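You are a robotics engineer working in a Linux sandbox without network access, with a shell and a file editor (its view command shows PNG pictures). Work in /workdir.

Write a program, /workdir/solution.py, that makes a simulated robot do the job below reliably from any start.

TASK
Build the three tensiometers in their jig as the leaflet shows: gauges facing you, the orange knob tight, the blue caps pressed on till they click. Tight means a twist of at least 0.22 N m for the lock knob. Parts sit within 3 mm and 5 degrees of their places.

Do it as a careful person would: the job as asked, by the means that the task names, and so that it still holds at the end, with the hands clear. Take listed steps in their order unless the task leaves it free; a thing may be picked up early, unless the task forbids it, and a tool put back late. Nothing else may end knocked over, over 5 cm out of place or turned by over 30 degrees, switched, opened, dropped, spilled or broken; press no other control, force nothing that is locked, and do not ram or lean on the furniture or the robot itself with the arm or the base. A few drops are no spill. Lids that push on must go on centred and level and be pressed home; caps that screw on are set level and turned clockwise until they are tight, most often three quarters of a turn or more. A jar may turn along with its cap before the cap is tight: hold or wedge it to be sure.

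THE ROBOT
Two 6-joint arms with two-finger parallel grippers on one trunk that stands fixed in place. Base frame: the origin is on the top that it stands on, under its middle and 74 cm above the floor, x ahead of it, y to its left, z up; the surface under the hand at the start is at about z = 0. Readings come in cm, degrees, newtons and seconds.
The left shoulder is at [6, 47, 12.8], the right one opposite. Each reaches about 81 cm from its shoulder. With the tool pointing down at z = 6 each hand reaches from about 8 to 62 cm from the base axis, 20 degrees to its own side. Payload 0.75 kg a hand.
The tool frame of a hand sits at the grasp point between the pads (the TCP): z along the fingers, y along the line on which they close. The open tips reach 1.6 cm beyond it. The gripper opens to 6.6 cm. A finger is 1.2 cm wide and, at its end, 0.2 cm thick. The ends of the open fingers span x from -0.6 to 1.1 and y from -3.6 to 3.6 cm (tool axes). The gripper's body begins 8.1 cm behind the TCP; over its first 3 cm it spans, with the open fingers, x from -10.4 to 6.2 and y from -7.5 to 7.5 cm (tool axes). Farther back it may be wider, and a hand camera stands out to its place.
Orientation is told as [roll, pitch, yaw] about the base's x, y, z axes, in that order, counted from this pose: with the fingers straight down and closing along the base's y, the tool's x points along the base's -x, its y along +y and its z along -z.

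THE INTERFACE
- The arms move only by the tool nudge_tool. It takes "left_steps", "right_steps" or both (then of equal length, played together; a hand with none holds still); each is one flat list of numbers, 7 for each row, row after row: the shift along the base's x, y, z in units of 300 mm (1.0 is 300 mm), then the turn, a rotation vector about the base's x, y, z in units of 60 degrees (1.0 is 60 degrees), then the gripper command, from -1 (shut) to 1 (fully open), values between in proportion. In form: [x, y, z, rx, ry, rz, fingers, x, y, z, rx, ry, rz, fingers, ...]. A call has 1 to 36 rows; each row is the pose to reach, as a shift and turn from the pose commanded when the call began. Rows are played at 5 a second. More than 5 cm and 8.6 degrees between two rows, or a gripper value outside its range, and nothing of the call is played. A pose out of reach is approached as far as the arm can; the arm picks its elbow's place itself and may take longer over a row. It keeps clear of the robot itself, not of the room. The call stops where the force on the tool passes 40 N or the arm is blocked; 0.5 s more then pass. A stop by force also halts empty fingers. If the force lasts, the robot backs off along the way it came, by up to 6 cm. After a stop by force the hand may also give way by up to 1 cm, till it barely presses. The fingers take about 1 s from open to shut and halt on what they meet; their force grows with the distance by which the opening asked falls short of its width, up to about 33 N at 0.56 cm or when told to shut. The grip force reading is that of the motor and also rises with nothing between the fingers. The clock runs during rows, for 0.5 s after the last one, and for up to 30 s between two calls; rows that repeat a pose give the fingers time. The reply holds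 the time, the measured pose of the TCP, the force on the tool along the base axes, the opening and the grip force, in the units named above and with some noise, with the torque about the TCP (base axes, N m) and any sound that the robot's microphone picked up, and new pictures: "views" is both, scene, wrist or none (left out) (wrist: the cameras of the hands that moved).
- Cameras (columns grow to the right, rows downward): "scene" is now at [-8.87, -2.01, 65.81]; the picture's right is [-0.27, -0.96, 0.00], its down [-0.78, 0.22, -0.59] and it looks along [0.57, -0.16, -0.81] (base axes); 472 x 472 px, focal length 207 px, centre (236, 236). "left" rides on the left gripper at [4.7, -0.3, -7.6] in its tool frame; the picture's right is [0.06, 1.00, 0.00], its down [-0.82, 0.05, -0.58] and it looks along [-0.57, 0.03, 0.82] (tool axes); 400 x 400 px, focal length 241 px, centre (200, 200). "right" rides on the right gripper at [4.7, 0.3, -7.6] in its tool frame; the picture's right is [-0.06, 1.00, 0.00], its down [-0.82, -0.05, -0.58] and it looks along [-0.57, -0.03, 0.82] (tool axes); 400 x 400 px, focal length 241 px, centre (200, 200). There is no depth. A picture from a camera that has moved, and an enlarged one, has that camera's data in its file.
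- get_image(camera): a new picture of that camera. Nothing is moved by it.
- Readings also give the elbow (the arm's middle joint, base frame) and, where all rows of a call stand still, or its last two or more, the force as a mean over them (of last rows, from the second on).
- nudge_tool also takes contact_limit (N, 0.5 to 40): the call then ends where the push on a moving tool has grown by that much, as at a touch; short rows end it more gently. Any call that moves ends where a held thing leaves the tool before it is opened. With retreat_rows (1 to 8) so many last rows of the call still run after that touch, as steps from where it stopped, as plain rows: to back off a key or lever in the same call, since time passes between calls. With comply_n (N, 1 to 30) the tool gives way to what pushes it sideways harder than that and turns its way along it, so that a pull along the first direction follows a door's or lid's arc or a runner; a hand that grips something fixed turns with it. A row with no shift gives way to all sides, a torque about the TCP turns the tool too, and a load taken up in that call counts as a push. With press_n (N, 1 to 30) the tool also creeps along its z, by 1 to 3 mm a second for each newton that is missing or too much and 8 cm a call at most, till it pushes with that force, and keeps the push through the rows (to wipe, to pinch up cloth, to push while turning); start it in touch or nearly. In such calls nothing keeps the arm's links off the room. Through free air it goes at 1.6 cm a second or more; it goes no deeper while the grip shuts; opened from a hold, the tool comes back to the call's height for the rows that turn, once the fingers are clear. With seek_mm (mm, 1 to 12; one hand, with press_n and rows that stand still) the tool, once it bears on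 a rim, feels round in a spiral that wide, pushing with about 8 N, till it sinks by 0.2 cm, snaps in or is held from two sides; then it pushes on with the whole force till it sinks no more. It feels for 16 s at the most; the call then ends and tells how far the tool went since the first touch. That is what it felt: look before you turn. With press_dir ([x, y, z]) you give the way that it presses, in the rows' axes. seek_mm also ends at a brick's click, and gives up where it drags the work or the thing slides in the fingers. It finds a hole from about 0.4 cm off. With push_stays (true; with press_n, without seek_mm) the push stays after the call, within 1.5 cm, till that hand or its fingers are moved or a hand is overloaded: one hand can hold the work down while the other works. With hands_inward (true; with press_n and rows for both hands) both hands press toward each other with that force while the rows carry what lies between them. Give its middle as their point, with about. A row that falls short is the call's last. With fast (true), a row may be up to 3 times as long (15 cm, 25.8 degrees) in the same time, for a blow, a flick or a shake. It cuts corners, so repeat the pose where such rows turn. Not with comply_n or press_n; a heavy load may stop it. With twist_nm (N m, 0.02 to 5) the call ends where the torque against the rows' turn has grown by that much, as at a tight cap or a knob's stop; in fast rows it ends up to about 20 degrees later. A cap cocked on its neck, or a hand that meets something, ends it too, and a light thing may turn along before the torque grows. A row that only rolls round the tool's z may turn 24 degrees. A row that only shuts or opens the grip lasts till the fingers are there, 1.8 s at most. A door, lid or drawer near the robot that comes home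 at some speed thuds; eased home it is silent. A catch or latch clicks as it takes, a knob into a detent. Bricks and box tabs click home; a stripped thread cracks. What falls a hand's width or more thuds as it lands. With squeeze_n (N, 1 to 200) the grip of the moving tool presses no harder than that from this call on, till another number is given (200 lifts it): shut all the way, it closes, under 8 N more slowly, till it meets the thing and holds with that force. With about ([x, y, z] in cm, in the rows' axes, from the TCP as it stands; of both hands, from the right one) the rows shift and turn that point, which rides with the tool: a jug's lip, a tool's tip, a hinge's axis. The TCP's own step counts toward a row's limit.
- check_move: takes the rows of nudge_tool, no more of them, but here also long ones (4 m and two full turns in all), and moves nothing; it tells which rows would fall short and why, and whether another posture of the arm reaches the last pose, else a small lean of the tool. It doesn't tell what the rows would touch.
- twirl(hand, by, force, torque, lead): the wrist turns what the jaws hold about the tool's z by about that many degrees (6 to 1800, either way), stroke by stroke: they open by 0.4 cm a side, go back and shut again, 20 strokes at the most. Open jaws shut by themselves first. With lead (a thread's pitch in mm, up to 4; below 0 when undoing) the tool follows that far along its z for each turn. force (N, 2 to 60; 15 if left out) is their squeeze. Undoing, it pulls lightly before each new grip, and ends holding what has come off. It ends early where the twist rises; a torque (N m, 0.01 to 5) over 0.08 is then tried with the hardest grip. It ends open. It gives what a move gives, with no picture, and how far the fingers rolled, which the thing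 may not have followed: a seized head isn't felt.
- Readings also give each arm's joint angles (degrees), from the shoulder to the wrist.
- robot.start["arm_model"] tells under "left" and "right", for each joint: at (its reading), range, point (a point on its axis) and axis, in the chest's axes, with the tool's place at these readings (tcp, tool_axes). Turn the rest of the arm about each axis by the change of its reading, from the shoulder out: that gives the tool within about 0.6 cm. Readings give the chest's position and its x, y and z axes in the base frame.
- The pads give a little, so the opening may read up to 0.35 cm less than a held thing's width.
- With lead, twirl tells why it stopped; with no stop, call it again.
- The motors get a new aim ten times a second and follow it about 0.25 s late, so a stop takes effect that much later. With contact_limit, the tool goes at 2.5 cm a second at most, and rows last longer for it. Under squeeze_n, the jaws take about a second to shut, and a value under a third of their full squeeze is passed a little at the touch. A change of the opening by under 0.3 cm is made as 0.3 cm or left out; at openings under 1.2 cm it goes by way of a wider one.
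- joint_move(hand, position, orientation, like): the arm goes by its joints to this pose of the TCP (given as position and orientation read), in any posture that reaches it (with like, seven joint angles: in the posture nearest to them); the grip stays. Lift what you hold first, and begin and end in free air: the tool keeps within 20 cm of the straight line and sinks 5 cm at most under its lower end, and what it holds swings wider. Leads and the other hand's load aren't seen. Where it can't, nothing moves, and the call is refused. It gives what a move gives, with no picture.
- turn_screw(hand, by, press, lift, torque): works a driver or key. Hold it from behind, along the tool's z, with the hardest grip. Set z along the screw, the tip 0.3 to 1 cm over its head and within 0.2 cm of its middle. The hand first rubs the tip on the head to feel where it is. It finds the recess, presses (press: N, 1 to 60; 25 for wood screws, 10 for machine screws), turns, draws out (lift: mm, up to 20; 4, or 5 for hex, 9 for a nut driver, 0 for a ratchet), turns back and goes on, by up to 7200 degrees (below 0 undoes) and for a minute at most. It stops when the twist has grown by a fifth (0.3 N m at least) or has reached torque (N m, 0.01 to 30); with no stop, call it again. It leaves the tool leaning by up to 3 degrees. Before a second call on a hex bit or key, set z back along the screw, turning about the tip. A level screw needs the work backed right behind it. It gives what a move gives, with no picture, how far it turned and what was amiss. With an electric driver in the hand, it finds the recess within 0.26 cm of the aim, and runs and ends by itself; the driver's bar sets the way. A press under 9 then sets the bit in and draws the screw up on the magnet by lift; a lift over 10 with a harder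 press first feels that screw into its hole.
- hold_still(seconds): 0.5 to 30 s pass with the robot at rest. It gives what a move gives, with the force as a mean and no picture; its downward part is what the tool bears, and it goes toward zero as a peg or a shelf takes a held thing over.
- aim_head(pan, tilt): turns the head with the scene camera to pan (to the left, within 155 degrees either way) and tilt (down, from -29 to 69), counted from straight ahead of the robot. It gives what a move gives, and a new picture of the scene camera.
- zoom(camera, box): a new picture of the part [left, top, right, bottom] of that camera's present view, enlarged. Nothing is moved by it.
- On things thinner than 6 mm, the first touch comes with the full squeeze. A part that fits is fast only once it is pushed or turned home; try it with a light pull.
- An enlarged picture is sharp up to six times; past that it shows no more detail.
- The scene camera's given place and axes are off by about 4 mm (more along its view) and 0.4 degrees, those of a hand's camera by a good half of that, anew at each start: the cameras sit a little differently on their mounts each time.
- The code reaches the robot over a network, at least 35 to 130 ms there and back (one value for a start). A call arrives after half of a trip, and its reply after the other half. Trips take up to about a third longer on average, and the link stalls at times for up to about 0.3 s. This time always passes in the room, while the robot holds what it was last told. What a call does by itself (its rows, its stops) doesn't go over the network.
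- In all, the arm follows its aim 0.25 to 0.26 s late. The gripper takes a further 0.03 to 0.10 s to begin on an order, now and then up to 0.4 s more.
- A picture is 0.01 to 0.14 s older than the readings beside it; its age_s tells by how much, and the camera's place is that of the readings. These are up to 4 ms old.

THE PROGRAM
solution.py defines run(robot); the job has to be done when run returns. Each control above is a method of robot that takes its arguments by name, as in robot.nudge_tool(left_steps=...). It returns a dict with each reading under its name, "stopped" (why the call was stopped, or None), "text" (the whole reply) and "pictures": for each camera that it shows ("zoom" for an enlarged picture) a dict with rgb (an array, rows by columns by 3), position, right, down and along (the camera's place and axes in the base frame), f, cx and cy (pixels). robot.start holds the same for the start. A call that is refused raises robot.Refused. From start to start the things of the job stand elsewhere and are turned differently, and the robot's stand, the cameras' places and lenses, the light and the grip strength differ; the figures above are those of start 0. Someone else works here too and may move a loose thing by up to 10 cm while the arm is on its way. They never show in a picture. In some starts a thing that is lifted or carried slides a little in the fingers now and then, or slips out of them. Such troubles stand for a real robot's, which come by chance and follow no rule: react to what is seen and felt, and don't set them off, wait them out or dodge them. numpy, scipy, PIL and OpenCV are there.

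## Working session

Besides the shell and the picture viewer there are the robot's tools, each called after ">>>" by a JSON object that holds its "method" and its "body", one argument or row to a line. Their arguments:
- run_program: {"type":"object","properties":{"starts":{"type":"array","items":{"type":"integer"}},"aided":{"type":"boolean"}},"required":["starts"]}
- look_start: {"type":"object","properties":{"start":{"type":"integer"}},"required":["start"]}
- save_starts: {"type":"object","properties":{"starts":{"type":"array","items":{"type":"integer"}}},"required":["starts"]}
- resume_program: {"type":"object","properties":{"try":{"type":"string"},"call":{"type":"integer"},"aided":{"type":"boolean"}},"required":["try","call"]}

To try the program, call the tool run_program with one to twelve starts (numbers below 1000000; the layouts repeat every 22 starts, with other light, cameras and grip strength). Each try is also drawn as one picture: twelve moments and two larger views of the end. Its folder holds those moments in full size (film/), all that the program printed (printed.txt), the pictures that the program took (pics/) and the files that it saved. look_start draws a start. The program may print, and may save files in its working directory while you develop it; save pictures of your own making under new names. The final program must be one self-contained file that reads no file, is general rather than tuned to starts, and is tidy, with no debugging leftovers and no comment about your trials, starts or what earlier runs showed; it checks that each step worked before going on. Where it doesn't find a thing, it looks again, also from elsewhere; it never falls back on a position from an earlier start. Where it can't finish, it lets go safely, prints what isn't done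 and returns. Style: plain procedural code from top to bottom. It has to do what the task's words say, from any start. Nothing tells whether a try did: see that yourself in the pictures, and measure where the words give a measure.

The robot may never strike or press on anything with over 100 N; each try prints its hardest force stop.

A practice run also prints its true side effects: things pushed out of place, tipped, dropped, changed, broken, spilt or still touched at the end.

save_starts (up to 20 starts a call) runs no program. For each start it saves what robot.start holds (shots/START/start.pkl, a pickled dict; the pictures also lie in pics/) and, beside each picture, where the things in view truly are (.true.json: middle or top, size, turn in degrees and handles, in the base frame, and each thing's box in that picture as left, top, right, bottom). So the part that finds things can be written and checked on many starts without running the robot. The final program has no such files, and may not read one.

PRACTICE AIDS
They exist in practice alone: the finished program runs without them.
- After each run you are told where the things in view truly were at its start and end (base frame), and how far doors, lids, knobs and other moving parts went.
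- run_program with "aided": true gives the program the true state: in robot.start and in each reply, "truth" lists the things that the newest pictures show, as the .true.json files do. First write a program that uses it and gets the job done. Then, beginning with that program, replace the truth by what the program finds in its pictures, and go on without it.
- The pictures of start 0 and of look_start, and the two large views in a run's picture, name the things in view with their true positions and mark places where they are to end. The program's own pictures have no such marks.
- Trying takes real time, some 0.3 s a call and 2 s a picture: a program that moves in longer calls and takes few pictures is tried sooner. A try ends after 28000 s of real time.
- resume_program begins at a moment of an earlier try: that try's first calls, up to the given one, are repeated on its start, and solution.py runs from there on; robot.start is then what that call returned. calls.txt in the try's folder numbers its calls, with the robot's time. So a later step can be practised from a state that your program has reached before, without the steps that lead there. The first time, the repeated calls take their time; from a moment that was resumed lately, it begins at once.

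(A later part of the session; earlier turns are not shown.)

```bash
cd /workdir && cat dbg.py && cat tmp/sol_full.py && cat lg.sh && cat build.py
```

```text
import numpy as np, cv2, pickle, glob
from PIL import Image
import core as c
np.set_printoptions(precision=2,suppress=True,linewidth=170)
def overlay(view,names=None,scale=2,gamma=.8):
    im=cv2.resize((255*(view['smooth'].clip(0,255)/255.)**gamma).astype('u1'),None,fx=scale,fy=scale,interpolation=cv2.INTER_CUBIC)
    for n in (names if names is not None else [n for n,x in c.world.items() if x['shape']]):
        T=c.pose(n); P,D=c.visible_edges(view,n,T)
        for u in c.project(view,c.apply(c.inv(c.pose(view['camera']))@T,P)):
            cv2.circle(im,tuple(np.round(((u+.5)*scale-.5)*16).astype(int).tolist()),12,(255,0,255),-1,cv2.LINE_AA,4)
    return im
def sheet(ims,out='/workdir/tmp/a.png',cols=3,size=560):
    ims=[cv2.resize(i,(size,size),interpolation=cv2.INTER_AREA) for i in ims]
    while len(ims)%cols: ims.append(0*ims[0])
    Image.fromarray(np.vstack([np.hstack(ims[i:i+cols]) for i in range(0,len(ims),cols)])).save(out)
class Fake:
    def __init__(s,st): s.start=st
LOG=[]; CNT=[0]
class Rec:
    def __init__(s,robot):
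        s.robot=robot; s.start=robot.start; s.Refused=robot.Refused; LOG.append(dict(call='start',args={},r=robot.start,n=0))
    def __getattr__(s,name):
        def f(**kw):
            pre={h:(a['joints'].copy(),a.get('aim',a['joints']).copy()) for h,a in c.arms.items()}
            r=getattr(s.robot,name)(**kw); CNT[0]+=1
            LOG.append(dict(call=name,args=kw,r={k:v for k,v in r.items() if k!='pictures'},n=CNT[0],pre=pre))
            if r.get('stopped'): say('STOPPED',r['stopped'])
            for line in r['text'].split('\n'):
                if not line.startswith(('t:','left_','right_','chest','head pan','left joints','right joints')) and name!='zoom' and line.strip(): say('  text:',line[:300])
            return r
        return f
OUT=[]
def say(*a):
    line='%d '%CNT[0]+' '.join('%.2f'%x if isinstance(x,float) else str(x) for x in a); OUT.append(line)
    open('log.txt','a').write(line+'\n')
def dump():
    for e in LOG: e['r']={k:v for k,v in e['r'].items() if k!='pictures'}
    pickle.dump(LOG,open('log.pkl','wb')); pickle.dump(STAT,open('stat.pkl','wb'))
LAST={}
def hook(save=True):
    m0,t0,s0=c.match,c.track,c.snap
    def match(view,name,T,cov): LAST[name]=f=m0(view,name,T,cov); return f
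    def track(view,name,within=None):
        r=t0(view,name,within); f=LAST[name]
        if f: say('   track',view['camera'],name,r,'n',f['count'],'fit %.2f col %.2f'%(f['fit'],f['colour']),'step',f['step']*[1,1,1,57.3,57.3,57.3])
        return r
    c.match,c.track=match,track
def shot(view,tag='',names=None):
    cv2.imwrite('ov_%04d_%s.jpg'%(CNT[0],tag.replace(' ','_')),overlay(view,names)[...,::-1])
def d6(A,B): return c.difference(A,B)*[1,1,1,57.3,57.3,57.3]
def truth(name):
    key={'tip':'porous','shaft':'tensiometer shaft','bar':'steady','knob':'knob','head':'gauge head','cap':'filler'}
    k=[v for w,v in key.items() if w in name.split()]
    if 'board' in name: k=[name]
    ts=[x for x in (LOG[-1]['r'].get('truth') or []) if k and k[0] in x['name']]
    if not ts: return ''
    h={'porous':3.25,'steady':.6,'knob':1.1,'gauge head':2.71,'filler':.9}.get(k[0]) or c.SHAFT_LENGTH.get(name.split()[0],3)/2
    m=c.apply(c.pose(name),(0,0,h)); t=min(ts,key=lambda x:c.norm(np.array(x['centre'])-m))
    return 'truth-est %s tilt %s/%.1f yaw %s/%.1f'%(np.array(t['centre'])-m,t.get('tilt'),c.tilt_of(c.pose(name))*57.3,t.get('yaw'),c.yaw_of(c.pose(name))*57.3)
def trace(pics=True):
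    """Logs the core's steps."""
    def wrap(n,after):
        f0=getattr(c,n)
        def f(*a,**k): r=f0(*a,**k); after(r,*a,**k); return r
        setattr(c,n,f)
    m0=c.match
    def match(view,name,T,cov): LAST[name]=f=m0(view,name,T,cov); return f
    c.match=match; VIEW=[None]
    def snapped(v,*a,**k): VIEW[0]=v
    wrap('snap',snapped)
    def looked(r,camera,names,points=None):
        say('look',camera,' | '.join('%s %s%s'%(n,{True:'+',False:'NO',None:'?'}[r[n]],' %.2f,%.2f d%.2f'%(LAST[n]['fit'],LAST[n]['colour'],c.norm(LAST[n]['step'][:3])) if LAST.get(n) else '') for n in names if r[n] is not None or len(names)<4),truth(names[-1]) if len(names)<9 else '')
        if pics: shot(VIEW[0],camera)
    wrap('look',looked)
    def went(r,hand,goal,pace=0,push=None,**k):
        L=c.load_of(hand); R=c.link['reply']
        p=c.world[L]['local'][:3,3] if L else c.PAD
        say('  move',hand[0],'' if r else 'FAILED','miss',c.apply(c.pose(hand),p)-c.apply(goal,p),'%.1fdeg'%(c.norm(d6(c.pose(hand),goal)[3:])),'push',push if push is None else float(push),'F',R[hand+'_contact_force'],'h %.2f'%c.height_of(L) if L in c.SEATS else '','gap',R[hand+'_finger_gap'])
    wrap('move',went)
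    wrap('travel',lambda r,hand,goal: say('travel',hand,r,'t',c.link['reply']['t'],'q',(c.arms[hand]['joints']*57.3).round(0),'miss',d6(c.pose(hand),goal)[:3]))
    wrap('set_fingers',lambda r,hand,o: say('fingers',hand,o,c.link['reply'][hand+'_finger_gap'],c.link['reply'][hand+'_grip_force']))
    def planned(r,name,*a,**k):
        if not r: return say('PLAN',name,'none')
        g=lambda T:'(head %.0f lean %.0f z %.1f)'%(np.arctan2(-T[1,0],-T[0,0])*57.3,90-np.arcsin(np.clip(-T[2,2],-1,1))*57.3,T[2,3])
        say('PLAN',name,r['hand'],'at',c.pose(name)[:3,3],'tilt %.0f'%(c.tilt_of(c.pose(name))*57.3),g(c.pose(name)@r['take']),'RELAY %s %s'%(r['place'][:3,3],g(r['place']@r['hold'])) if 'place' in r else g(c.seat_of(name)@r['hold']),'spin %.0f'%(r.get('spin',0)*57.3),'w',r['width'])
    wrap('plan_for',planned)
    nm=lambda a:[x['name'] if isinstance(x,dict) and 'name' in x else x for x in a if isinstance(x,str) or isinstance(x,dict) and 'name' in x]
    for n in ('take','lift','line_up','lower','insert','check','locate','tighten','straighten','press_home','lay_down','find_again','turns_up_at','take_vantage'):
        wrap(n,lambda r,*a,n=n,**k: say(n.upper(),nm(a),r))
    wrap('sightings',lambda r,view,name,poses,t: r and say('SIGHT',view['camera'],name,len(poses),*['%.2f %s t%.0f y%.0f;'%(sc,T[:3,3].round(1),c.tilt_of(T)*57.3,c.yaw_of(T)*57.3) for sc,T,_ in sorted(r,key=lambda o:-o[0])[:3]]))
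    wrap('adopt',lambda r,name,*a,**k: say('ADOPT',name,r,*((c.pose(name)[:3,3],'tilt %.0f yaw %.0f'%(c.tilt_of(c.pose(name))*57.3,c.yaw_of(c.pose(name))*57.3),'fit %.2f col %.2f'%(LAST[name]['fit'],LAST[name]['colour'])) if r else ())))
    s0=c.sightings
    def sightings(view,name,poses,t):
        if t>1 and len(poses): pickle.dump((c.world,c.arms,c.belief,name,poses,{k:v for k,v in view.items() if k!='features'}|{'maps':{}}),open('si_%04d_%d.pkl'%(CNT[0],len(OUT)),'wb'))
        return s0(view,name,poses,t)
    c.sightings=sightings
    f0=c.fit
    def fit(name):
        checkpoint(name); r=f0(name); say('FIT',name,r,d6(c.pose(name),c.seat_of(name)),'t',c.link['reply']['t']); return r
    c.fit=fit
    t0=c.track
    def track(view,name,*a,**k):
        r=t0(view,name,*a,**k); f=LAST.get(name)
        if f and name not in c.HANDS:
            P,_=c.colour_probes(view,name,c.pose(name))
            if len(P)>3:
                F=c.sample(c.colour_features(view),c.project(view,c.apply(c.inv(c.pose(view['camera']))@c.pose(name),P)))-c.belief['mat'][view['camera']]
                STAT.append((CNT[0],view['camera'],name,r,f['fit'],f['colour'],f['count'],c.world[name]['parent'],F[::1+len(F)//40]))
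        return r
    c.track=track
STAT=[]
def checkpoint(tag):
    say('CHECKPOINT',tag,CNT[0]); pickle.dump((c.world,c.arms,c.belief,{k:([{k:v for k,v in x.items() if k not in('features','light')}|{'maps':{}} for x in v] if k=='first survey' else v) for k,v in c.link.items() if k not in('robot','reply')},CNT[0]),open('cp_%s.pkl'%tag.replace(' ','_'),'wb'))
def restore(path,robot):
    w,a,b,l,n=pickle.load(open(path,'rb'))
    for t,s in ((c.world,w),(c.arms,a),(c.belief,b),(c.link,l)): t.clear(); t.update(s)
    for name,node in c.world.items():
        k={'jig':'JIG','shaft board':'SHAFT_BOARD','gauge board':'GAUGE_BOARD','bar':'BAR','knob':'KNOB'}.get(name) or {'tip':'TIP','head':'HEAD','cap':'CAP'}.get(name.split()[0])
        if k: node['shape']=getattr(c,k)
    for v in c.link.get('first survey',[]): v.pop('features',None)
    c.link.update(robot=robot,reply=robot.start); CNT[0]=n
def pic(path):
    import json
    d=json.load(open(path[:-4]+'.json')); d['rgb']=np.array(Image.open(path).convert('RGB')); return d
def go_on(first,last=None):
    names=list(c.SEATS); names=names[names.index(first):names.index(last or first)+1]
    for name in names:
        if not any(c.fit(name) and c.finish(name) for _ in range(2)): say('GAVE UP',name); break
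    for h in c.HANDS: c.park(h)
def dropper(which,seed):
    """Practice only: lets these parts fall once, part of the way to their seats."""
    t0=c.travel; rng=np.random.default_rng(seed); which=list(which)
    def travel(hand,goal):
        L=c.load_of(hand)
        if L in which:
            which.remove(L); f0=c.follow; frac=rng.uniform(.15,.85)
            c.follow=lambda hand,path,*a,**k: f0(hand,path[:max(1,int(len(path)*frac))],*a,**k)
            t0(hand,goal); c.follow=f0; say('DROP',L,frac,c.pose(L)[:3,3])
            w=c.arms[hand]['opening']; c.set_fingers(hand,w+1.2); c.set_fingers(hand,0); return False
        return t0(hand,goal)
    c.travel=travel

def resume(robot,run,cp,call=None,lost=()):
    restore('/workdir/runs/%s/cp_%s.pkl'%(run,cp.replace(' ','_')),Rec(robot))
    if call is not None:
        CNT[0]=call; c.note(robot.start)
        for h,a in c.arms.items(): a['aim']=c.command_for(h,a['joints']); a['grip']=float(np.clip(a['opening']/3.3-1,-1,1))
        for n in lost: c.lose(n)
import sys; sys.path.insert(0, '/workdir')
import dbg, core as c
dbg.trace()
def run(robot):
    try:
        c.run(dbg.Rec(robot))
    finally:
        dbg.dump()
#!/bin/bash
# lg.sh run from to [width]
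awk -v a=$2 -v b=$3 '$1>=a && $1<=b' /workdir/runs/$1/log.txt | cut -c1-${4:-190}
import glob
open('/workdir/core.py','w').write(''.join(open(f).read() for f in sorted(glob.glob('/workdir/src/[a-z]_*.py'))))
```

```bash
cd /workdir && cat src/a_base.py src/b_things.py src/c_model.py
```

```text
"""Builds three tensiometers in their jig.

Lengths are in cm, angles in radians unless a name says otherwise. The program keeps a model of the
things, the arms and the cameras, with one covariance for all of it, and corrects that model by the
edges in each picture. Every part is looked at before it is taken, in the hand, and after it is set.
"""
import cv2
import numpy as np
from scipy.spatial import ConvexHull
from scipy.spatial.transform import Rotation

DEG = np.pi / 180
X, Y, Z = np.eye(3)
HANDS = ('left', 'right')

link = {}     # the robot, its newest reply and the random numbers
world = {}    # name: parent, pose in the parent, shape, and slot in the covariance
arms = {}     # hand: geometry, readings, error terms and the commanded state
belief = {}   # the covariance, and each camera's colour of the mat


# ---------------------------------------------------------------- frames

def frame(rotvec=(0, 0, 0), at=(0, 0, 0)):
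    T = np.eye(4)
    T[:3, :3] = cv2.Rodrigues(np.array(rotvec, float))[0]
    T[:3, 3] = at
    return T


def shift(x=0, y=0, z=0):
    return frame(at=(x, y, z))


def inv(T):
    return np.linalg.inv(T)


def apply(T, points):
    return np.asarray(points, float) @ T[:3, :3].T + T[:3, 3]


def moved(T, step):
    """T after a shift and a turn along its own axes."""
    return T @ frame(step[3:], step[:3])


def difference(A, B):
    """The shift and the turn, along the outer axes, that lead from B to A."""
    return np.r_[A[:3, 3] - B[:3, 3], Rotation.from_matrix(A[:3, :3] @ B[:3, :3].T).as_rotvec()]


def displaced(T, step):
    """T after a shift and a turn along the outer axes."""
    out = frame(step[3:]) @ T
    out[:3, 3] = T[:3, 3] + step[:3]
    return out


def adjoint(T):
    R = T[:3, :3]
    return np.block([[R, np.cross(T[:3, 3], R.T).T], [np.zeros((3, 3)), R]])


def pointing(heading, lean):
    """The tool pointing down, then leant toward a heading; its camera lies on the low side."""
    return frame(Z * heading) @ frame(Y * (np.pi - lean))


def tilt_of(T):
    return np.arccos(np.clip(T[2, 2], -1, 1))


def yaw_of(T):
    return np.arctan2(T[1, 0], T[0, 0])


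def norm(v):
    return np.linalg.norm(v, axis=-1)


# ---------------------------------------------------------------- shapes

def rod(radius, low, high, base=np.eye(4), bore=0, rings=None, sides=True, colour=None):
    """A cylinder or tube along z; rings are the (radius, z) of the circles that show on it."""
    rings = [(radius, low), (radius, high)] if rings is None else rings
    return dict(base=base, radius=radius, span=(low, high), bore=bore, rings=rings, sides=sides, colour=colour)


def hull(corners, lines=(), colour=None):
    """A convex solid; lines are the pairs of corners between which an edge shows."""
    corners = np.array(corners, float)
    planes = np.unique(ConvexHull(corners).equations.round(6), axis=0)
    return dict(corners=corners, planes=planes, lines=lines, colour=colour)


def block(low, high, colour=None):
    corners = [(x, y, z) for x in (low[0], high[0]) for y in (low[1], high[1]) for z in (low[2], high[2])]
    lines = [(i, i + bit) for bit in (1, 2, 4) for i in range(8) if not i & bit]
    return hull(corners, lines if colour else (), colour)


def circle(radius, z, count):
    angle = np.arange(count) * 2 * np.pi / count
    return np.c_[radius * np.cos(angle), radius * np.sin(angle), np.full(count, z)]


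def outline(shape, eye, spacing):
    """Points on the edges and contours that an eye could see, and the edges' directions there."""
    points, directions = [np.zeros((0, 3))], [np.zeros((0, 3))]
    for solid in shape:
        if 'planes' in solid:
            lines = [solid['corners'][list(pair)] for pair in solid['lines']]
        else:
            base, radius, lines = solid['base'], solid['radius'], []
            for ring, z in solid['rings']:
                around = circle(ring, z, max(10, int(2 * np.pi * ring / spacing)))
                points.append(apply(base, around))
                directions.append(np.cross(Z, around) / ring @ base[:3, :3].T)
            x, y, _ = apply(inv(base), eye)
            for side in (-1, 1) if solid['sides'] else ():
                angle = np.arctan2(y, x) + side * np.arccos(min(1, radius / np.hypot(x, y)))
                lines.append(apply(base, [(radius * np.cos(angle), radius * np.sin(angle), z) for z in solid['span']]))
        for a, b in lines:
            count = max(2, int(norm(b - a) / spacing))
            points.append(a + np.outer((np.arange(count) + 0.5) / count, b - a))
            directions.append(np.tile((b - a) / norm(b - a), (count, 1)))
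    return np.vstack(points), np.vstack(directions)


def hides(shape, eye, points, margin):
    """Which of the points the shape, grown by a margin, hides from the eye."""
    hidden = np.zeros(len(points), bool)
    for solid in shape:
        if 'planes' in solid:
            normals, offsets = solid['planes'][:, :3], solid['planes'][:, 3] - margin
            rate = (points - eye) @ normals.T + 1e-9
            crossing = -(normals @ eye + offsets) / rate
            hidden |= np.where(rate < 0, crossing, 0).max(1).clip(0) < np.where(rate > 0, crossing, 1).min(1).clip(None, 1)
            continue
        back = inv(solid['base'])
        start = apply(back, eye)
        ray = apply(back, points) - start + 1e-9
        square = ray[:, 0] ** 2 + ray[:, 1] ** 2
        nearest = -(ray[:, :2] @ start[:2]) / square
        outer, inner = (np.sqrt((nearest ** 2 - (start[:2] @ start[:2] - radius ** 2) / square).clip(0))
                        for radius in (solid['radius'] + margin, max(0, solid['bore'] - margin)))
        ends = (np.add(solid['span'], (-margin, margin))[:, None] - start[2]) / ray[:, 2]
        enter = np.maximum(ends.min(0), nearest - outer).clip(0)
        leave = np.minimum(ends.max(0), nearest + outer).clip(None, 1)
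        hidden |= (enter < leave) & ((solid['bore'] == 0) | (enter < nearest - inner) | (leave > nearest + inner))
    return hidden


def distance_to(shape, points):
    """About how far each point lies outside the shape."""
    out = np.full(len(points), np.inf)
    for solid in shape:
        if 'planes' in solid:
            far = (points @ solid['planes'][:, :3].T + solid['planes'][:, 3]).max(1)
        else:
            own = apply(inv(solid['base']), points)
            beside = norm(own[:, :2]) - solid['radius']
            beyond = np.maximum(solid['span'][0] - own[:, 2], own[:, 2] - solid['span'][1])
            far = np.where((beside > 0) & (beyond > 0), np.hypot(beside, beyond), np.maximum(beside, beyond))
        out = np.minimum(out, far)
    return out


def skin(shape, spacing):
    """Points spread over the surface of a shape."""
    points = []
    for solid in shape:
        if 'planes' in solid:
            for a, b, c in solid['corners'][ConvexHull(solid['corners']).simplices]:
                count = 1 + int(max(norm(b - a), norm(c - a), norm(c - b)) / spacing)
                points += [[a + ((b - a) * i + (c - a) * j) / count] for i in range(count + 1) for j in range(count + 1 - i)]
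        else:
            for z in np.linspace(*solid['span'], 2 + int(np.ptp(solid['span']) / spacing)):
                points.append(apply(solid['base'], circle(solid['radius'], z, 6 + int(6 * solid['radius'] / spacing))))
    points = np.vstack(points)
    return points[np.unique((points * 2 / spacing).round(), axis=0, return_index=True)[1]]


# ---------------------------------------------------------------- the things of the job
# Each has its origin in the middle of its underside, its front toward -x and its length along y.
# It is searched for by its first colour, and known again by its last.

STATIONS = {'red': 7.5, 'yellow': 0, 'green': -7.5}
SHAFT_LENGTH = {'red': 7.5, 'yellow': 9.5, 'green': 11.5}
PLATE_TOP, POST_TOP, POST_Y, BOARD_TOP, BAR_THICKNESS = 1.6, 10.5, 13.5, 1.58, 1.2
STUDS = ((-POST_Y, 13.04), (POST_Y, 12.25))

JIG = [block((-4.43, -15.43, 0), (4.43, 15.43, 1.54), 'grey')]
JIG += [rod(1.9, 1.54, 4.57, shift(y=y), 1.35, [(1.9, 1.54), (1.9, 4.57), (1.35, 4.57), (1.15, 4.37)]) for y in STATIONS.values()]
JIG += [rod(0.895, 1.54, 10.48, shift(y=y)) for y in (POST_Y, -POST_Y)]
JIG += [rod(0.29, 10.48, top - 0.15, shift(y=y), rings=[(0.2, top)]) for y, top in STUDS]

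SHAFT_BOARD = [block((-7.46, -9.45, 0), (7.46, 9.45, 1.53), 'wood')]
SHAFT_BOARD += [rod(1.8, 1.53, 3.59, shift(-4.2, y), 1.3, [(1.8, 1.53), (1.8, 3.59), (1.3, 3.59)]) for y in (6.2, 0, -6.2)]
GAUGE_BOARD = [block((-3.96, -10.45, 0), (3.96, 10.45, 1.52), 'wood')]

BAR = [block((-2, -15, 0), (2, 15, BAR_THICKNESS), 'dark')]
BAR += [rod(radius, BAR_THICKNESS, BAR_THICKNESS, shift(y=y), rings=[(radius, BAR_THICKNESS)], sides=False)
        for y, radius in ((POST_Y, 0.365), (7.5, 1.205), (0, 1.205), (-7.5, 1.205), (-POST_Y, 0.365))]

TIP = [rod(1.1, 0.6, 4.2, rings=(), colour='white'), rod(1.1, 4.2, 5.0, colour='black'),
       rod(0.75, 5.0, 6.35, rings=[(0.6, 6.5), (0.75, 6.35)], colour='black')]
HEAD = [rod(1.5, 0, 4.42, rings=[(1.15, 0), (1.5, 0), (1.5, 4.42)], colour='white'), rod(0.79, 4.42, 5.42),
        rod(1.87, 2.09, 3.45, frame(-Y * np.pi / 2, (0, 0, 2.67)), rings=[(1.87, 2.09), (1.78, 3.51)])]
KNOB = [rod(1.43, 0.75, 2.02, rings=[(1.43, 0.75), (1.43, 2.02), (0.32, 2.18)], colour='orange'), rod(0.8, 0, 0.75, rings=[(0.8, 0), (0.32, 0)])]
CAP = [rod(1.2, 0, 1.61, rings=[(0.85, 0), (1.2, 0), (1.2, 1.61), (1.02, 1.78)], colour='blue')]


def shaft_shape(colour):
    top = SHAFT_LENGTH[colour]
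    return [rod(1.1, 0, top - 0.15, rings=[(0.775, 0), (1.1, 0), (1.1, top - 0.15), (0.775, top)], colour=colour)]


def finger_shape(opening, side):
    """One finger in the tool's frame; only the edges at its end are tracked."""
    blade = [(0.86, 0.0, 1.72), (-0.17, 0.0, 1.69), (-2.74, 0.715, -5.36), (2.08, 0.47, -3.98), (1.79, 2.746, -3.57), (-2.4, 2.6, -5.36)]
    root = [(x, y, z) for y in (0.55, 2.7) for x, z in ((2.08, -3.98), (2.7, -4.6), (2.8, -5.4), (2.2, -8.1), (-2.0, -8.1), (-2.7, -5.5))]
    return [hull([(x, side * (y + opening / 2), z) for x, y, z in corners], lines)
            for corners, lines in ((blade, ((0, 1), (1, 2), (0, 4))), (root, ()))]


PALM = [block((-2.6, -7.5, -11.1), (3.5, 7.5, -8.1)), block((-2.6, -3, -20), (2.6, 3, -11.1)),
        block((-10.4, -2.3, -15), (-2.6, 2.3, -9))]
HAND_CAMERA = [block((3.2, -1.5, -10), (6.2, 1.5, -7))]
ARM_FOOT = [rod(10.2, -12.8, -12, rings=(), sides=False), rod(6.6, -12, -5, rings=(), sides=False),
            rod(4.5, -5, 2.5, rings=(), sides=False)]
MAST = [rod(4, 0, 2, rings=(), sides=False), rod(2.3, 0, 45, frame(-Y * 14 * DEG), rings=(), sides=False)]
FOOT_GUARD, MAST_GUARD = [rod(10.5, -12.8, -5)], [rod(6.4, 0, 4.4), rod(4.7, 0, 45, frame(-Y * 14 * DEG))]

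# Bounds on brightness, red against blue and green against both, as logarithms relative to the mat.
COLOURS = {'red': ((-2.5, 1.0, -1.5), (0.6, 4, -0.15)), 'yellow': ((-1.5, 1.0, 0.25), (1.2, 4, 1.5)),
           'green': ((-2, -0.3, 0.25), (0.6, 0.8, 1.5)), 'blue': ((-2, -3, -0.35), (0.8, -0.3, 0.25)),
           'orange': ((-1.3, 0.9, -0.15), (1, 4, 0.36)), 'wood': ((-1, 0.6, -0.12), (0.6, 1.3, 0.18)),
           'grey': ((-0.6, 0.15, -0.1), (0.8, 0.6, 0.15)), 'dark': ((-1.3, 0.1, -0.12), (-0.25, 0.55, 0.1)),
           'white': ((-0.7, 0.15, -0.1), (1.3, 0.95, 0.2)), 'black': ((-4, -0.4, -0.5), (-0.8, 1.6, 0.5)),
           'paper': ((0.25, 0.15, -0.1), (1.5, 0.7, 0.15))}


# ---------------------------------------------------------------- the arms
# Joints: waist, upper arm from the vertical, elbow, forearm roll, wrist pitch, wrist roll.

JOINT_AXES = (Z, Y, Y, Z, Y, Z)
JOINT_LOW = np.array([-75.5, -88, 0, -172, 8, -172]) * DEG
JOINT_HIGH = np.array([75.5, 80, 164, 172, 123, 172]) * DEG
LINK_MASS = np.array([0, 0.8, 0.75, 0, 0.95, 0])


def chain(hand, joints):
    """The frames of the six joints and of the tool."""
    T, frames = shift(*arms[hand]['shoulder']), []
    for axis, angle, length in zip(JOINT_AXES, joints, arms[hand]['lengths']):
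        frames.append(T @ frame(axis * angle))
        T = frames[-1] @ shift(z=length)
    return frames + [T]


def joints_for(hand, T):
    """The joints that bring the tool to T with the wrist bent forward; the elbow is 0 if out of reach."""
    _, upper, fore, _, last, _ = arms[hand]['lengths']
    x, y, z = T[:3, 3] - last * T[:3, 2] - arms[hand]['shoulder']
    elbow = np.arccos(np.clip((x * x + y * y + z * z - upper ** 2 - fore ** 2) / (2 * upper * fore), -1, 1))
    waist = np.arctan2(y, x)
    shoulder = np.arctan2(np.hypot(x, y), z) - np.arctan2(fore * np.sin(elbow), upper + fore * np.cos(elbow))
    M = (frame(Z * waist) @ frame(Y * (shoulder + elbow))).T @ T
    return np.array([waist, shoulder, elbow, np.arctan2(M[1, 2], M[0, 2]), tilt_of(M), np.arctan2(M[2, 1], -M[2, 0])])


def twists(frames):
    """How a turn of each joint moves the tool's frame, about the origin."""
    axes = np.array([T[:3, :3] @ axis for T, axis in zip(frames, JOINT_AXES)])
    return np.c_[np.cross([T[:3, 3] for T in frames[:6]], axes), axes].T


def weight_torques(hand, joints):
    """The torque of the arm's own weight on each joint, in N m."""
    frames = chain(hand, joints)
    centres = np.array([(a[:3, 3] + b[:3, 3]) / 2 for a, b in zip(frames, frames[1:])])
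    centres[4] = apply(frames[6], (-1, 0, -11))
    loads = np.c_[np.outer(LINK_MASS, -Z), np.cross(centres, -Z) * LINK_MASS[:, None]] * 0.098
    return np.einsum('ij,ji->i', np.cumsum(loads[::-1], 0)[::-1], twists(frames))


def tool_at(hand, joints):
    """Where the tool truly is when the joints read so."""
    return chain(hand, joints + arms[hand]['offsets'])[6] @ world[hand]['local']


def joints_to_read(hand, T):
    """What the joints will read when the tool truly is at T."""
    return joints_for(hand, T @ inv(world[hand]['local'])) - arms[hand]['offsets']


# ---------------------------------------------------------------- the model

def spread(across, up, tilt_deg, turn_deg):
    return np.array([across, across, up, tilt_deg * DEG, tilt_deg * DEG, turn_deg * DEG])


PLAY = spread(0.035, 0.035, 0.1, 0.1)


def new_slot(deviations):
    size = len(belief['covariance'])
    belief['covariance'] = np.pad(belief['covariance'], (0, len(deviations)))
    belief['covariance'][size:, size:] = np.diag(np.square(deviations))
    return slice(size, size + len(deviations))


def put(name, parent, local, deviations, shape=None):
    """Enters a thing in the model, or sets it anew, forgetting what was known of its place."""
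    if name not in world:
        world[name] = dict(slot=new_slot(deviations), shape=shape or [])
    world[name].update(parent=parent, local=local)
    slot, covariance = world[name]['slot'], belief['covariance']
    covariance[slot, :] = covariance[:, slot] = 0
    covariance[slot, slot] = np.diag(np.square(deviations))


def loosen(name, deviations, axes=None):
    """Takes in that a thing may have moved against its parent, along its own axes or about the pose given."""
    A, slot = np.eye(6) if axes is None else adjoint(inv(pose(name)) @ axes), world[name]['slot']
    belief['covariance'][slot, slot] += A @ np.diag(np.square(deviations)) @ A.T


def attach(name, parent):
    """Hands a thing over to another parent, where it is."""
    T, carry = pose(name), np.eye(len(belief['covariance']))
    carry[world[name]['slot']] = inv(adjoint(T)) @ (sensitivity(name) - sensitivity(parent))
    belief['covariance'] = carry @ belief['covariance'] @ carry.T
    world[name].update(parent=parent, local=inv(pose(parent)) @ T)


def pose(name):
    if name is None:
        return np.eye(4)
    if name in HANDS:
        return tool_at(name, arms[name]['joints'])
    return pose(world[name]['parent']) @ world[name]['local']


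def sensitivity(name):
    """How the errors of the model move a thing, as twists about the origin."""
    if name is None:
        return np.zeros((6, len(belief['covariance'])))
    J = sensitivity(world[name]['parent'])
    J[:, world[name]['slot']] = adjoint(pose(name))
    if name in HANDS:
        J[:, arms[name]['slot']] = twists(chain(name, arms[name]['joints'] + arms[name]['offsets']))
    return J


def correct(errors):
    for node in world.values():
        node['local'] = moved(node['local'], errors[node['slot']])
    for arm in arms.values():
        arm['offsets'] = arm['offsets'] + errors[arm['slot']]


def riders(name):
    """A thing and all that rides on it."""
    return [name] + [rider for child, node in world.items() if node['parent'] == name for rider in riders(child)]


def hand_shape(opening):
    return finger_shape(opening, -1) + finger_shape(opening, 1) + PALM


def arm_shape(hand, joints):
    frames, lengths = chain(hand, joints), arms[hand]['lengths']
    return [rod(3, 0, lengths[1] + 2, frames[1] @ frame(-Y * 11 * DEG)), rod(3.8, -7, lengths[2] + 3, frames[2])]


def note_pose(hand, T):
    """Takes in a reading of the tool's pose; what the joints' offsets don't explain fades as the arm moves on."""
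    arm = arms[hand]
    joints = arm['coarse joints'].copy()
    for _ in range(2):
        frames = chain(hand, joints)
        J = inv(adjoint(frames[6])) @ twists(frames)
        J, miss = J * (scale := spread(1, 1, 500, 500))[:, None], difference(inv(frames[6]) @ T, np.eye(4)) * scale
        joints += np.linalg.solve(J.T @ J + 0.01 * np.eye(6), J.T @ miss)
    keep = np.exp(-norm(joints - arm['joints']) / (60 * DEG))
    arm['joints'] = joints
    world[hand]['local'] = moved(np.eye(4), keep * difference(world[hand]['local'], np.eye(4)))
    slot = world[hand]['slot']
    belief['covariance'][slot, :] *= keep
    belief['covariance'][:, slot] *= keep
    loosen(hand, PLAY * np.sqrt(1 - keep ** 2))


def tool_reading(reply, hand):
    R = Rotation.from_euler('xyz', reply[hand + '_orientation'], degrees=True)
    return frame(R.as_rotvec(), reply[hand + '_position']) @ pointing(0, 0)


def joint_reading(reply, hand):
    side = -1 if hand == 'left' else 1
    return np.delete(reply[hand + '_joint angles'], 2) * DEG * (side, 1, 1, side, 1, side)


def camera_reading(picture):
    R = Rotation.from_matrix(np.c_[picture['right'], picture['down'], picture['along']])
    return frame(R.as_rotvec(), picture['position'])


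def note(reply):
    """Takes in the readings of a reply."""
    link['reply'] = reply
    link['snapped'] |= any(sound in reply['text'].partition('heard')[2] for sound in ('snap', 'click'))
    for hand, arm in arms.items():
        arm['coarse joints'] = joint_reading(reply, hand) + arm['zero']
        note_pose(hand, tool_reading(reply, hand))
        if reply[hand + '_finger_gap'] != arm.get('opening'):
            arm['opening'] = reply[hand + '_finger_gap']
            world[hand]['shape'] = hand_shape(arm['opening'])
    return reply


def begin(robot):
    """Sets up the model of the robot from its first readings."""
    start = robot.start
    for table in (link, world, arms, belief):
        table.clear()
    link.update(robot=robot, pictures=start['pictures'], random=np.random.default_rng(0), snapped=False, worker=None)
    belief.update(covariance=np.zeros((0, 0)), mat={})
    for hand in HANDS:
        model = start['arm_model'][hand]
        shoulder, elbow, wrist = np.array(model['point'])[[1, 3, 5]]
        arm = arms[hand] = dict(shoulder=start['chest position'] + shoulder @ start['chest axes'],
                                lengths=(0, norm(elbow - shoulder), norm(wrist - elbow), 0, norm(model['tcp'] - wrist), 0),
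                                slot=new_slot(np.array([1.5, 0.5, 0.5, 4, 3, 3]) * DEG),
                                offsets=np.zeros(6), trim=np.zeros(6), way=np.zeros(6), grip=1.0)
        arm['joints'] = joints_for(hand, tool_reading(start, hand))
        arm['zero'] = arm['joints'] - joint_reading(start, hand)
        arm['aim'] = command_for(hand, arm['joints'])
        arm['mount'] = inv(tool_reading(start, hand)) @ camera_reading(start['pictures'][hand])
        put(hand, None, np.eye(4), PLAY)
        put(hand + ' camera', hand, arm['mount'], spread(0.2, 0.35, 0.2, 0.2))
        put(hand + ' foot', None, shift(*arm['shoulder']), np.zeros(6), ARM_FOOT)
    put('mast', None, np.eye(4), np.zeros(6), MAST)
    note(start)
```

```bash
cd /workdir && cat src/d_see.py src/e_find.py
```

```text
# ---------------------------------------------------------------- seeing

def view_of(camera, picture):
    if camera in HANDS:
        note_pose(camera, camera_reading(picture) @ inv(arms[camera]['mount']))
    rgb = picture['rgb'].astype(np.float32)
    return dict(camera=camera + ' camera', f=picture['f'], centre=np.array([picture['cx'], picture['cy']]) - 0.5,
                size=len(rgb), maps={}, smooth=cv2.GaussianBlur(rgb, (0, 0), 0.7),
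                light=cv2.GaussianBlur((rgb / 255) ** 2.2, (0, 0), 0.7))


def project(view, points):
    """The pixels of points that are given in the camera's frame."""
    return view['f'] * points[..., :2] / np.maximum(points[..., 2:], 1e-3) + view['centre']


def sample(image, pixels):
    index = np.clip(pixels + 0.5, 0, len(image) - 1).astype(int)
    return image[index[..., 1], index[..., 0]]


def colour_features(view):
    if 'features' not in view:
        red, green, blue = np.moveaxis(np.log(view['smooth'] + 5), 2, 0)
        view['features'] = np.dstack([(red + green + blue) / 3, red - blue, green - (red + blue) / 2])
    return view['features']


def colour_mask(view, colour, shade=0.0):
    """The pixels of a colour; shade widens the bounds on their brightness."""
    if (colour, shade) not in view['maps']:
        features = colour_features(view) - belief['mat'][view['camera']]
        low, high = np.add(COLOURS[colour], np.outer((-shade, shade / 2), X))
        view['maps'][colour, shade] = ((features > low) & (features < high)).all(2)
    return view['maps'][colour, shade]


def edge_maps(view, blur):
    """For twelve directions, how much of an edge runs across that direction near each pixel."""
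    if 'sharp' not in view['maps']:
        image, maps = np.log(view['smooth'] + 25), []
        right, down = cv2.Sobel(image, cv2.CV_32F, 1, 0) / 8, cv2.Sobel(image, cv2.CV_32F, 0, 1) / 8
        rr, rd, dd = (right * right).sum(2), (right * down).sum(2), (down * down).sum(2)
        for angle in np.arange(12) * np.pi / 12:
            c, s = float(np.cos(angle)), float(np.sin(angle))
            across = (c * c * rr + 2 * c * s * rd + s * s * dd).clip(0)
            maps.append(((np.sqrt(across) - 1.5 * np.sqrt((rr + dd - across).clip(0)) - 0.01) / 0.05).clip(0, 1))
        view['maps']['sharp'] = maps
    if blur not in view['maps']:
        view['maps'][blur] = np.array([cv2.GaussianBlur(one, (0, 0), blur) for one in view['maps']['sharp']])
    return view['maps'][blur]


def nearest_edges(view, pixels, normals, reach):
    """How far along each normal the best edge lies, in pixels, and how clear it is (0 to 1)."""
    steps = np.arange(-2 * reach - 2, 2 * reach + 3) / 2
    along = normals[:, ::-1] * (-1, 1)
    profile = 0
    for aside in (-1.5, 0, 1.5):
        grid = ((pixels + aside * along)[:, None] + steps[:, None] * normals[:, None]).astype(np.float32)
        profile = profile + cv2.remap(view['light'], grid, None, cv2.INTER_CUBIC, borderMode=cv2.BORDER_REPLICATE) / 3
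    level = profile.mean(1, keepdims=True).clip(1e-4) ** (1 / 2.2)
    slope = norm((profile[:, 2:] - profile[:, :-2]) / (2.2 * (level + 0.02) ** 1.2)) / (level.mean(2) + 0.1)
    before, middle, after = slope[:, :-2], slope[:, 1:-1], slope[:, 2:]
    peaks = (middle >= before) & (middle > after) & (middle > 0.035)
    best = np.arange(len(pixels)), (peaks * np.sqrt(middle) * np.exp(-(steps[2:-2] / (0.8 * reach)) ** 2)).argmax(1)
    offsets = steps[2:-2][best[1]] + 0.25 * (before - after)[best] / np.minimum((before - 2 * middle + after)[best], -1e-6)
    return offsets * peaks[best], (middle[best] / 0.12).clip(0, 1) * peaks[best]


def in_sight(view, points, but=()):
    """Which points lie in the picture with nothing of the model, but the things named, before them."""
    C = pose(view['camera'])
    own = apply(inv(C), points)
    pixels = project(view, own)
    seen = (own[:, 2] > 1) & (pixels.min(1) > 4) & (pixels.max(1) < view['size'] - 5) & (points[:, 2] > -0.3)
    for hand in HANDS:
        seen[seen] = ~hides(arm_shape(hand, arms[hand]['joints']), C[:3, 3], points[seen], 0)
    for name, node in world.items():
        if name not in but and node['shape'] and seen.any():
            back, shape, margin = inv(pose(name)), node['shape'], -0.03
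            if name in HANDS:
                shape, margin = (shape, 0.08) if view['camera'] == name + ' camera' else (shape + HAND_CAMERA, 0.4)
            seen[seen] = ~hides(shape, apply(back, C[:3, 3]), apply(back, points[seen]), margin)
    return seen


def visible_edges(view, name, T, group=False):
    """Points and directions of the edges that the view would show of a thing at T, in the thing's frame."""
    eye = apply(inv(T), pose(view['camera'])[:3, 3])
    parts = [(world[rider]['shape'], inv(pose(name)) @ pose(rider)) for rider in (riders(name) if group else [name])]
    edges = [(outline(shape, apply(inv(at), eye), 4 * max(norm(eye), 8) / view['f']), at) for shape, at in parts]
    points = np.vstack([apply(at, points) for (points, _), at in edges])
    directions = np.vstack([directions @ at[:3, :3].T for (_, directions), at in edges])
    seen = in_sight(view, apply(T, points), riders(name))
    for rider in riders(name):
        back = inv(pose(rider)) @ pose(name)
        seen[seen] = ~hides(world[rider]['shape'], apply(back, eye), apply(back, points[seen]), -0.03)
    return points[seen], directions[seen]


def edge_geometry(view, T, points, directions):
    """The edges' pixels and normals, and how a step of the thing moves them along these normals."""
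    M = inv(pose(view['camera'])) @ T
    own = apply(M, points)
    pixels = project(view, own)
    along = project(view, apply(M, points + 0.01 * directions)) - pixels
    normals = along[:, ::-1] * (1, -1) / (norm(along)[:, None] + 1e-12)
    gradient = np.c_[normals, -(normals * own[:, :2]).sum(1) / own[:, 2]] * view['f'] / own[:, 2:] @ M[:3, :3]
    return pixels, normals, np.c_[gradient, np.cross(points, gradient)]


def coloured(name, which):
    """The solids of a thing that have its first colour (0) or its last (-1)."""
    solids = [solid for solid in world[name]['shape'] if solid['colour']]
    return [solid for solid in solids if solid['colour'] == solids[which]['colour']]


def colour_probes(view, name, T):
    """Points well within what would show of a thing's coloured solids, and the mask of that colour."""
    solids = coloured(name, -1)
    if 'probes' not in solids[0]:
        solids[0]['probes'] = skin(solids, 0.7 if 'radius' in solids[0] else 2.0)
    points = solids[0]['probes']
    points = points[~hides(world[name]['shape'], apply(inv(T), pose(view['camera'])[:3, 3]), points, -0.05)]
    points = points[in_sight(view, apply(T, points), [name])]
    return 0.8 * points + 0.2 * points.sum(0) / max(1, len(points)), colour_mask(view, solids[0]['colour'], 0.5)


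def search(view, name, T, covariance):
    """Tries many poses near T and gives the step to the one that agrees best with the picture."""
    points, directions = visible_edges(view, name, T, group=name not in HANDS)
    if len(points) < 8:
        return np.zeros(6)
    points, directions = points[::1 + len(points) // 200], directions[::1 + len(points) // 200]
    _, normals, J = edge_geometry(view, T, points, directions)
    effect = J.T @ J / len(J)
    doubt = np.sqrt(np.trace(effect @ covariance))
    if doubt < 1.5:
        return np.zeros(6)
    bins = np.round(np.arctan2(normals[:, 1], normals[:, 0]) * 12 / np.pi).astype(int) % 12
    weights = (np.bincount(bins // 2)[bins // 2] + 8.0) ** -0.5
    probes, mask = colour_probes(view, name, T) if name not in HANDS else (np.zeros((0, 3)), None)
    M, random = inv(pose(view['camera'])) @ T, link['random']
    precision = inv(covariance)
    steps = random.normal(size=(2500 if doubt > 4 else 600, 6)) @ np.linalg.cholesky(covariance).T * 1.2
    for blur in [blur for blur in (8, 4, 2) if blur < doubt / 1.5] + [1.2]:
        R = M[:3, :3] @ Rotation.from_rotvec(steps[:, 3:]).as_matrix()
        pixels = project(view, np.vstack([points, probes]) @ R.transpose(0, 2, 1) + apply(M, steps[:, :3])[:, None])
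        index = np.clip(pixels[:, :len(points)] + 0.5, 0, view['size'] - 1).astype(int)
        scores = edge_maps(view, blur)[bins, index[..., 1], index[..., 0]] @ weights
        scores *= np.exp(-0.008 * ((steps @ precision) * steps).sum(1))
        if len(probes):
            scores *= 0.3 + sample(mask, pixels[:, len(points):]).mean(1)
        best = steps[np.argsort(-scores)[:30]]
        scatter = np.linalg.cholesky(inv(effect / blur ** 2 + 4 * precision))
        steps = np.vstack([best, np.repeat(best, 30, 0) + 0.7 * random.normal(size=(900, 6)) @ scatter.T])
    return best[0]


def match(view, name, T, covariance):
    """Fits a thing near T to the picture. Gives the step, what the edges tell of it, and how well it fits."""
    step = search(view, name, T, covariance)
    points, directions = visible_edges(view, name, moved(T, step))
    if len(points) < 12:
        return None
    for reach in (5, 4, 3, 2, 2):
        pixels, normals, J = edge_geometry(view, moved(T, step), points, directions)
        J[:, :3] = J[:, :3] @ frame(step[3:])[:3, :3].T
        offsets, clarity = nearest_edges(view, pixels, normals, reach)
        weights = clarity / (1 + (offsets / (0.35 * reach)) ** 2) / (0.4 * reach) ** 2
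        information, pull = J.T @ (J * weights[:, None]), J.T @ (weights * (offsets + J @ step))
        step = covariance @ np.linalg.solve(np.eye(6) + information @ covariance, pull)
    colour = 1.0
    if name not in HANDS:
        probes, mask = colour_probes(view, name, moved(T, step))
        if len(probes):
            colour = sample(mask, project(view, apply(inv(pose(view['camera'])) @ moved(T, step), probes))).mean()
    return dict(step=step, information=information, pull=pull, count=len(points), colour=colour,
                fit=np.mean(np.sqrt(clarity) * np.exp(-(offsets / 1.2) ** 2)))


def agrees(found, least):
    return found['fit'] > least and found['colour'] > 0.3


def track(view, name, within=None, least=0.28):
    """Corrects the model by a thing's edges. True if it shows, False if it is not there, None if it is hidden."""
    T, covariance = pose(name), belief['covariance']
    J = inv(adjoint(T)) @ (sensitivity(name) - sensitivity(view['camera']))
    ray = np.r_[apply(inv(T), pose(view['camera'])[:3, 3]), 0, 0, 0]
    flaws = np.diag(spread(0.012, 0.012, 0.12, 0.12) ** 2) + np.outer(ray, ray) * 0.002 ** 2
    expected = J @ covariance @ J.T + flaws
    found = match(view, name, T, expected if within is None else within)
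    if found is None or not agrees(found, least):
        return found and False
    gain = covariance @ J.T @ inv(np.eye(6) + found['information'] @ expected)
    correct(gain @ found['pull'])
    covariance = covariance - gain @ found['information'] @ J @ covariance
    belief['covariance'] = (covariance + covariance.T) / 2
    return True


def box_round(camera, points):
    """The square of a camera's picture that holds these points; without points, the whole picture."""
    first = link['pictures'][camera]
    size = len(first['rgb'])
    if points is None:
        return [0, 0, size, size]
    lens = dict(f=first['f'], centre=np.array([first['cx'], first['cy']]))
    pixels = project(lens, apply(inv(pose(camera + ' camera')), points)).clip(0, size)
    half = np.clip(np.ptp(pixels, axis=0).max() / 2 + 6, size / 10, size / 2)
    middle = np.clip((pixels.min(0) + pixels.max(0)) / 2, half, size - half)
    return [int(edge) for edge in np.r_[middle - half, middle + half]]


def snap(camera, box=None):
    return view_of(camera, link['robot'].zoom(camera=camera, box=box or box_round(camera, None))['pictures']['zoom'])


# ---------------------------------------------------------------- finding things

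UPRIGHT = np.eye(4)
ON_PEG = spread(0.04, 0.01, 0.6, 0)
LOST = shift(z=-200)


def is_known(name):
    return pose(name)[2, 3] > -50


def learn_mat(view):
    """Notes the mat's colour as this camera shows it."""
    points = np.mgrid[8:46:1.5, -66:40:1.5, 0:1].reshape(3, -1).T
    points = points[in_sight(view, points)]
    pixels = project(view, apply(inv(pose(view['camera'])), points))
    belief['mat'][view['camera']] = np.median(sample(colour_features(view), pixels), 0)


def rays_through(view, rows, columns):
    return np.c_[(np.c_[columns, rows] - view['centre']) / view['f'], np.ones(len(rows))] @ pose(view['camera'])[:3, :3].T


def with_changes(view, first):
    """A copy of a view that notes where it differs, by more than a shadow, from an earlier one."""
    change = cv2.GaussianBlur(colour_features(view) - colour_features(first), (0, 0), 1.5)
    return dict(view, changed=(change[..., 0] > 0.25) | (norm(change[..., 1:]) > 0.2))


def unexplained(view, colour):
    """A copy of a view in which a colour counts only where no known thing accounts for it.
    In a view of changes it counts only where they are, and what stands still accounts for none."""
    mask = colour_mask(view, colour) & view.get('changed', True)
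    eye = pose(view['camera'])[:3, 3]
    far = eye + 200 * rays_through(view, rows, columns)
    for name in (*SEATS, *HANDS) if 'changed' in view else world:
        if world[name]['shape'] and is_known(name):
            covered = hides(world[name]['shape'], apply(inv(pose(name)), eye), apply(inv(pose(name)), far), 0.3)
            mask[rows[covered], columns[covered]] = False
    mask = cv2.morphologyEx(mask.astype(np.uint8), cv2.MORPH_OPEN, np.ones((3, 3)))
    return dict(view, maps={(colour, 0.0): mask, (colour, 0.5): cv2.dilate(mask, np.ones((3, 3)))})


def patches(view, mask, height):
    """The middles and areas of the patches of a mask, taken to lie at this height over the table."""
    count, labels = cv2.connectedComponents(cv2.dilate(mask, np.ones((3, 3))))
    eye, rays = pose(view['camera'])[:3, 3], rays_through(view, rows, columns)
    depths = (eye[2] - height) / (-rays[:, 2]).clip(0.05)
    points, areas = eye + rays * depths[:, None], (depths / view['f']) ** 2 / (-rays[:, 2]).clip(0.05)
    near = (np.abs(points[:, 0] - 25) < 33) & (np.abs(points[:, 1] + 12) < 66)
    members = [near & (labels[rows, columns] == label) for label in range(1, count)]
    return [(np.average(points[member], 0, areas[member]), areas[member].sum()) for member in members if member.any()]


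def is_round(name):
    return all('radius' in solid and np.allclose(solid['base'], np.eye(4)) for solid in world[name]['shape'])


def resting(name, rest, level):
    """A thing's pose when it lies in this way at this level."""
    return shift(z=level - apply(rest, skin(world[name]['shape'], 0.7))[:, 2].min()) @ rest


def turned_about(name, rest, eye, spot):
    """A thing that lies in this way, turned every way round, with its coloured part in line with an eye and a spot."""
    yaws = [0] if is_round(name) and abs(rest[2, 2]) > 0.99 else range(-60, 91, 30) if name in ('jig', 'bar') else range(0, 360, 30)
    middle = apply(rest, skin(coloured(name, 0), 0.7).mean(0))
    spot = eye + (spot - eye) * (middle[2] - eye[2]) / (spot[2] - eye[2])
    return [frame(Z * yaw * DEG, spot) @ shift(*-middle) @ rest for yaw in yaws]


def guesses(view, name, rests):
    """Poses in which a thing might lie under the patches of its colour."""
    body = skin(coloured(name, 0), 0.7)
    mask, sizes = colour_mask(view, coloured(name, 0)[0]['colour']), np.sort(np.ptp(body, axis=0))
    return [T for rest in rests for spot, area in patches(view, mask, apply(rest, body.mean(0))[2])
            if 0.2 * sizes[0] * sizes[1] + 0.1 * sizes[1] * sizes[2] < area < 3 * sizes[1] * sizes[2]
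            for T in turned_about(name, rest, pose(view['camera'])[:3, 3], spot)]


def sightings(view, name, poses, tilt_deg):
    """Fits a thing to a view from each of these poses; gives those that hold and are borne by something, with a score."""
    whole, things, found = skin(world[name]['shape'], 1.0), obstacles(HANDS[0], riders(name) + ['leaflet', *HANDS]), []
    doubt = spread(0.4 + 0.06 * np.ptp(whole, axis=0).max(), 0.1 + tilt_deg / 18, tilt_deg, 12)
    for T in poses:
        if clearance(apply(T, whole), things) > 1:
            continue
        world[name].update(parent=None, local=T)
        axes = adjoint(inv(T) @ shift(*apply(T, whole.mean(0))))
        fitted = match(view, name, T, axes @ np.diag(doubt ** 2) @ axes.T)
        if fitted and agrees(fitted, 0.55 if view['camera'] == 'scene camera' else 0.68 if name in SEATS else 0.35):
            T = world[name]['local'] = moved(T, fitted['step'])
            length = fitted['count'] * norm(T[:3, 3] - pose(view['camera'])[:3, 3]) / view['f']
            if clearance(apply(T, whole), things) < 0.8 and clearance(apply(T, whole), things, table=False) > -0.8:
                found.append((fitted['fit'] ** 2 * fitted['colour'] * group_fit(view, name) * np.sqrt(length), T, view))
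    world[name]['local'] = LOST
    return found


def best_of(found):
    return max(found, key=lambda sighting: sighting[0])[1:]


def adopt(name, T, view, deviations):
    """Enters a thing in the model where a view shows it."""
    put(name, None, T, deviations)
    loosen_on_table(name, 4, 15)
    return track(view, name, np.diag(spread(0.2, 0.2, 1, 1) ** 2)) or forget(name)


def search_for(name, views, rests, tilt_deg):
    views = [unexplained(view, coloured(name, 0)[0]['colour']) for view in views]
    return [found for view in views for found in sightings(view, name, guesses(view, name, rests), tilt_deg)]


def find(name, views):
    """Searches the views for a thing that stands flat on the table, and enters it in the model."""
    found = search_for(name, views, [UPRIGHT], 0.6)
    if not found:
        return False
    T, view = best_of(found)
    return adopt(name, frame(Z * yaw_of(T), T[:3, 3] * (1, 1, 0)), view, np.zeros(6))


def forget(name):
    put(name, None, LOST, np.zeros(6))


def lose(name):
    """Takes in that a thing is no longer where it was thought to be."""
    node = world[name]
    node['last seen'] = pose(name)[:3, 3]
    if node['parent'] not in HANDS:
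        node['home'] = node['parent'], node['local']
    forget(name)


def group_fit(view, name):
    """The share of the edges of a thing and its riders that the picture bears out."""
    pixels, normals, _ = edge_geometry(view, pose(name), *visible_edges(view, name, pose(name), group=True))
    return np.mean(nearest_edges(view, pixels, normals, 2)[1]) if len(pixels) else 0


def loosen_on_table(name, across, turn_deg):
    """Takes in that a thing may have slid and turned on the table."""
    loosen(name, spread(across, 0.01, 0.05, turn_deg), shift(*pose(name)[:3, 3]))


def list_things():
    """Enters all things in the model, as yet unfound; the parts ride on their boards."""
    for name, shape in (('jig', JIG), ('shaft board', SHAFT_BOARD), ('gauge board', GAUGE_BOARD), ('bar', BAR), ('knob', KNOB)):
        put(name, None, LOST, np.zeros(6), shape)
    for index, colour in enumerate(('green', 'red', 'yellow')):
        put(f'tip {index}', 'shaft board', shift(-4.2, 6.2 * (1 - index), BOARD_TOP), spread(0.08, 0.03, 2, 0), TIP)
        put(f'{colour} shaft', 'shaft board', shift(4.2, 6.2 * (1 - index), BOARD_TOP), ON_PEG, shaft_shape(colour))
        put(f'head {index}', 'gauge board', shift(1.2, 7 * (1 - index), BOARD_TOP), ON_PEG + spread(0, 0, 0, 12), HEAD)
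        put(f'cap {index}', None, LOST, np.zeros(6), CAP)


def mark_leaflet(view):
    """Enters the leaflet's stand as an obstacle that leans back from where its white foot begins."""
    points = np.mgrid[36:75:0.5, -90:50:1.0, 0:1].reshape(3, -1).T
    points = points[in_sight(view, points)]
    white = cv2.morphologyEx(colour_mask(view, 'paper').astype(np.uint8), cv2.MORPH_OPEN, np.ones((5, 5)))
    points = points[sample(white, project(view, apply(inv(pose(view['camera'])), points))) > 0]
    if len(points) > 100:
        foot = np.percentile(points[:, 0], 0.5)
        left = np.percentile(points[points[:, 0] < foot + 6, 1], 99) + 2
        corners = [(x, y, z) for y in (0, -48) for x, z in ((0, 0), (20, 0), (9, 28), (14, 28))]
        put('leaflet', None, shift(foot, left), np.zeros(6), [hull(corners)])
```

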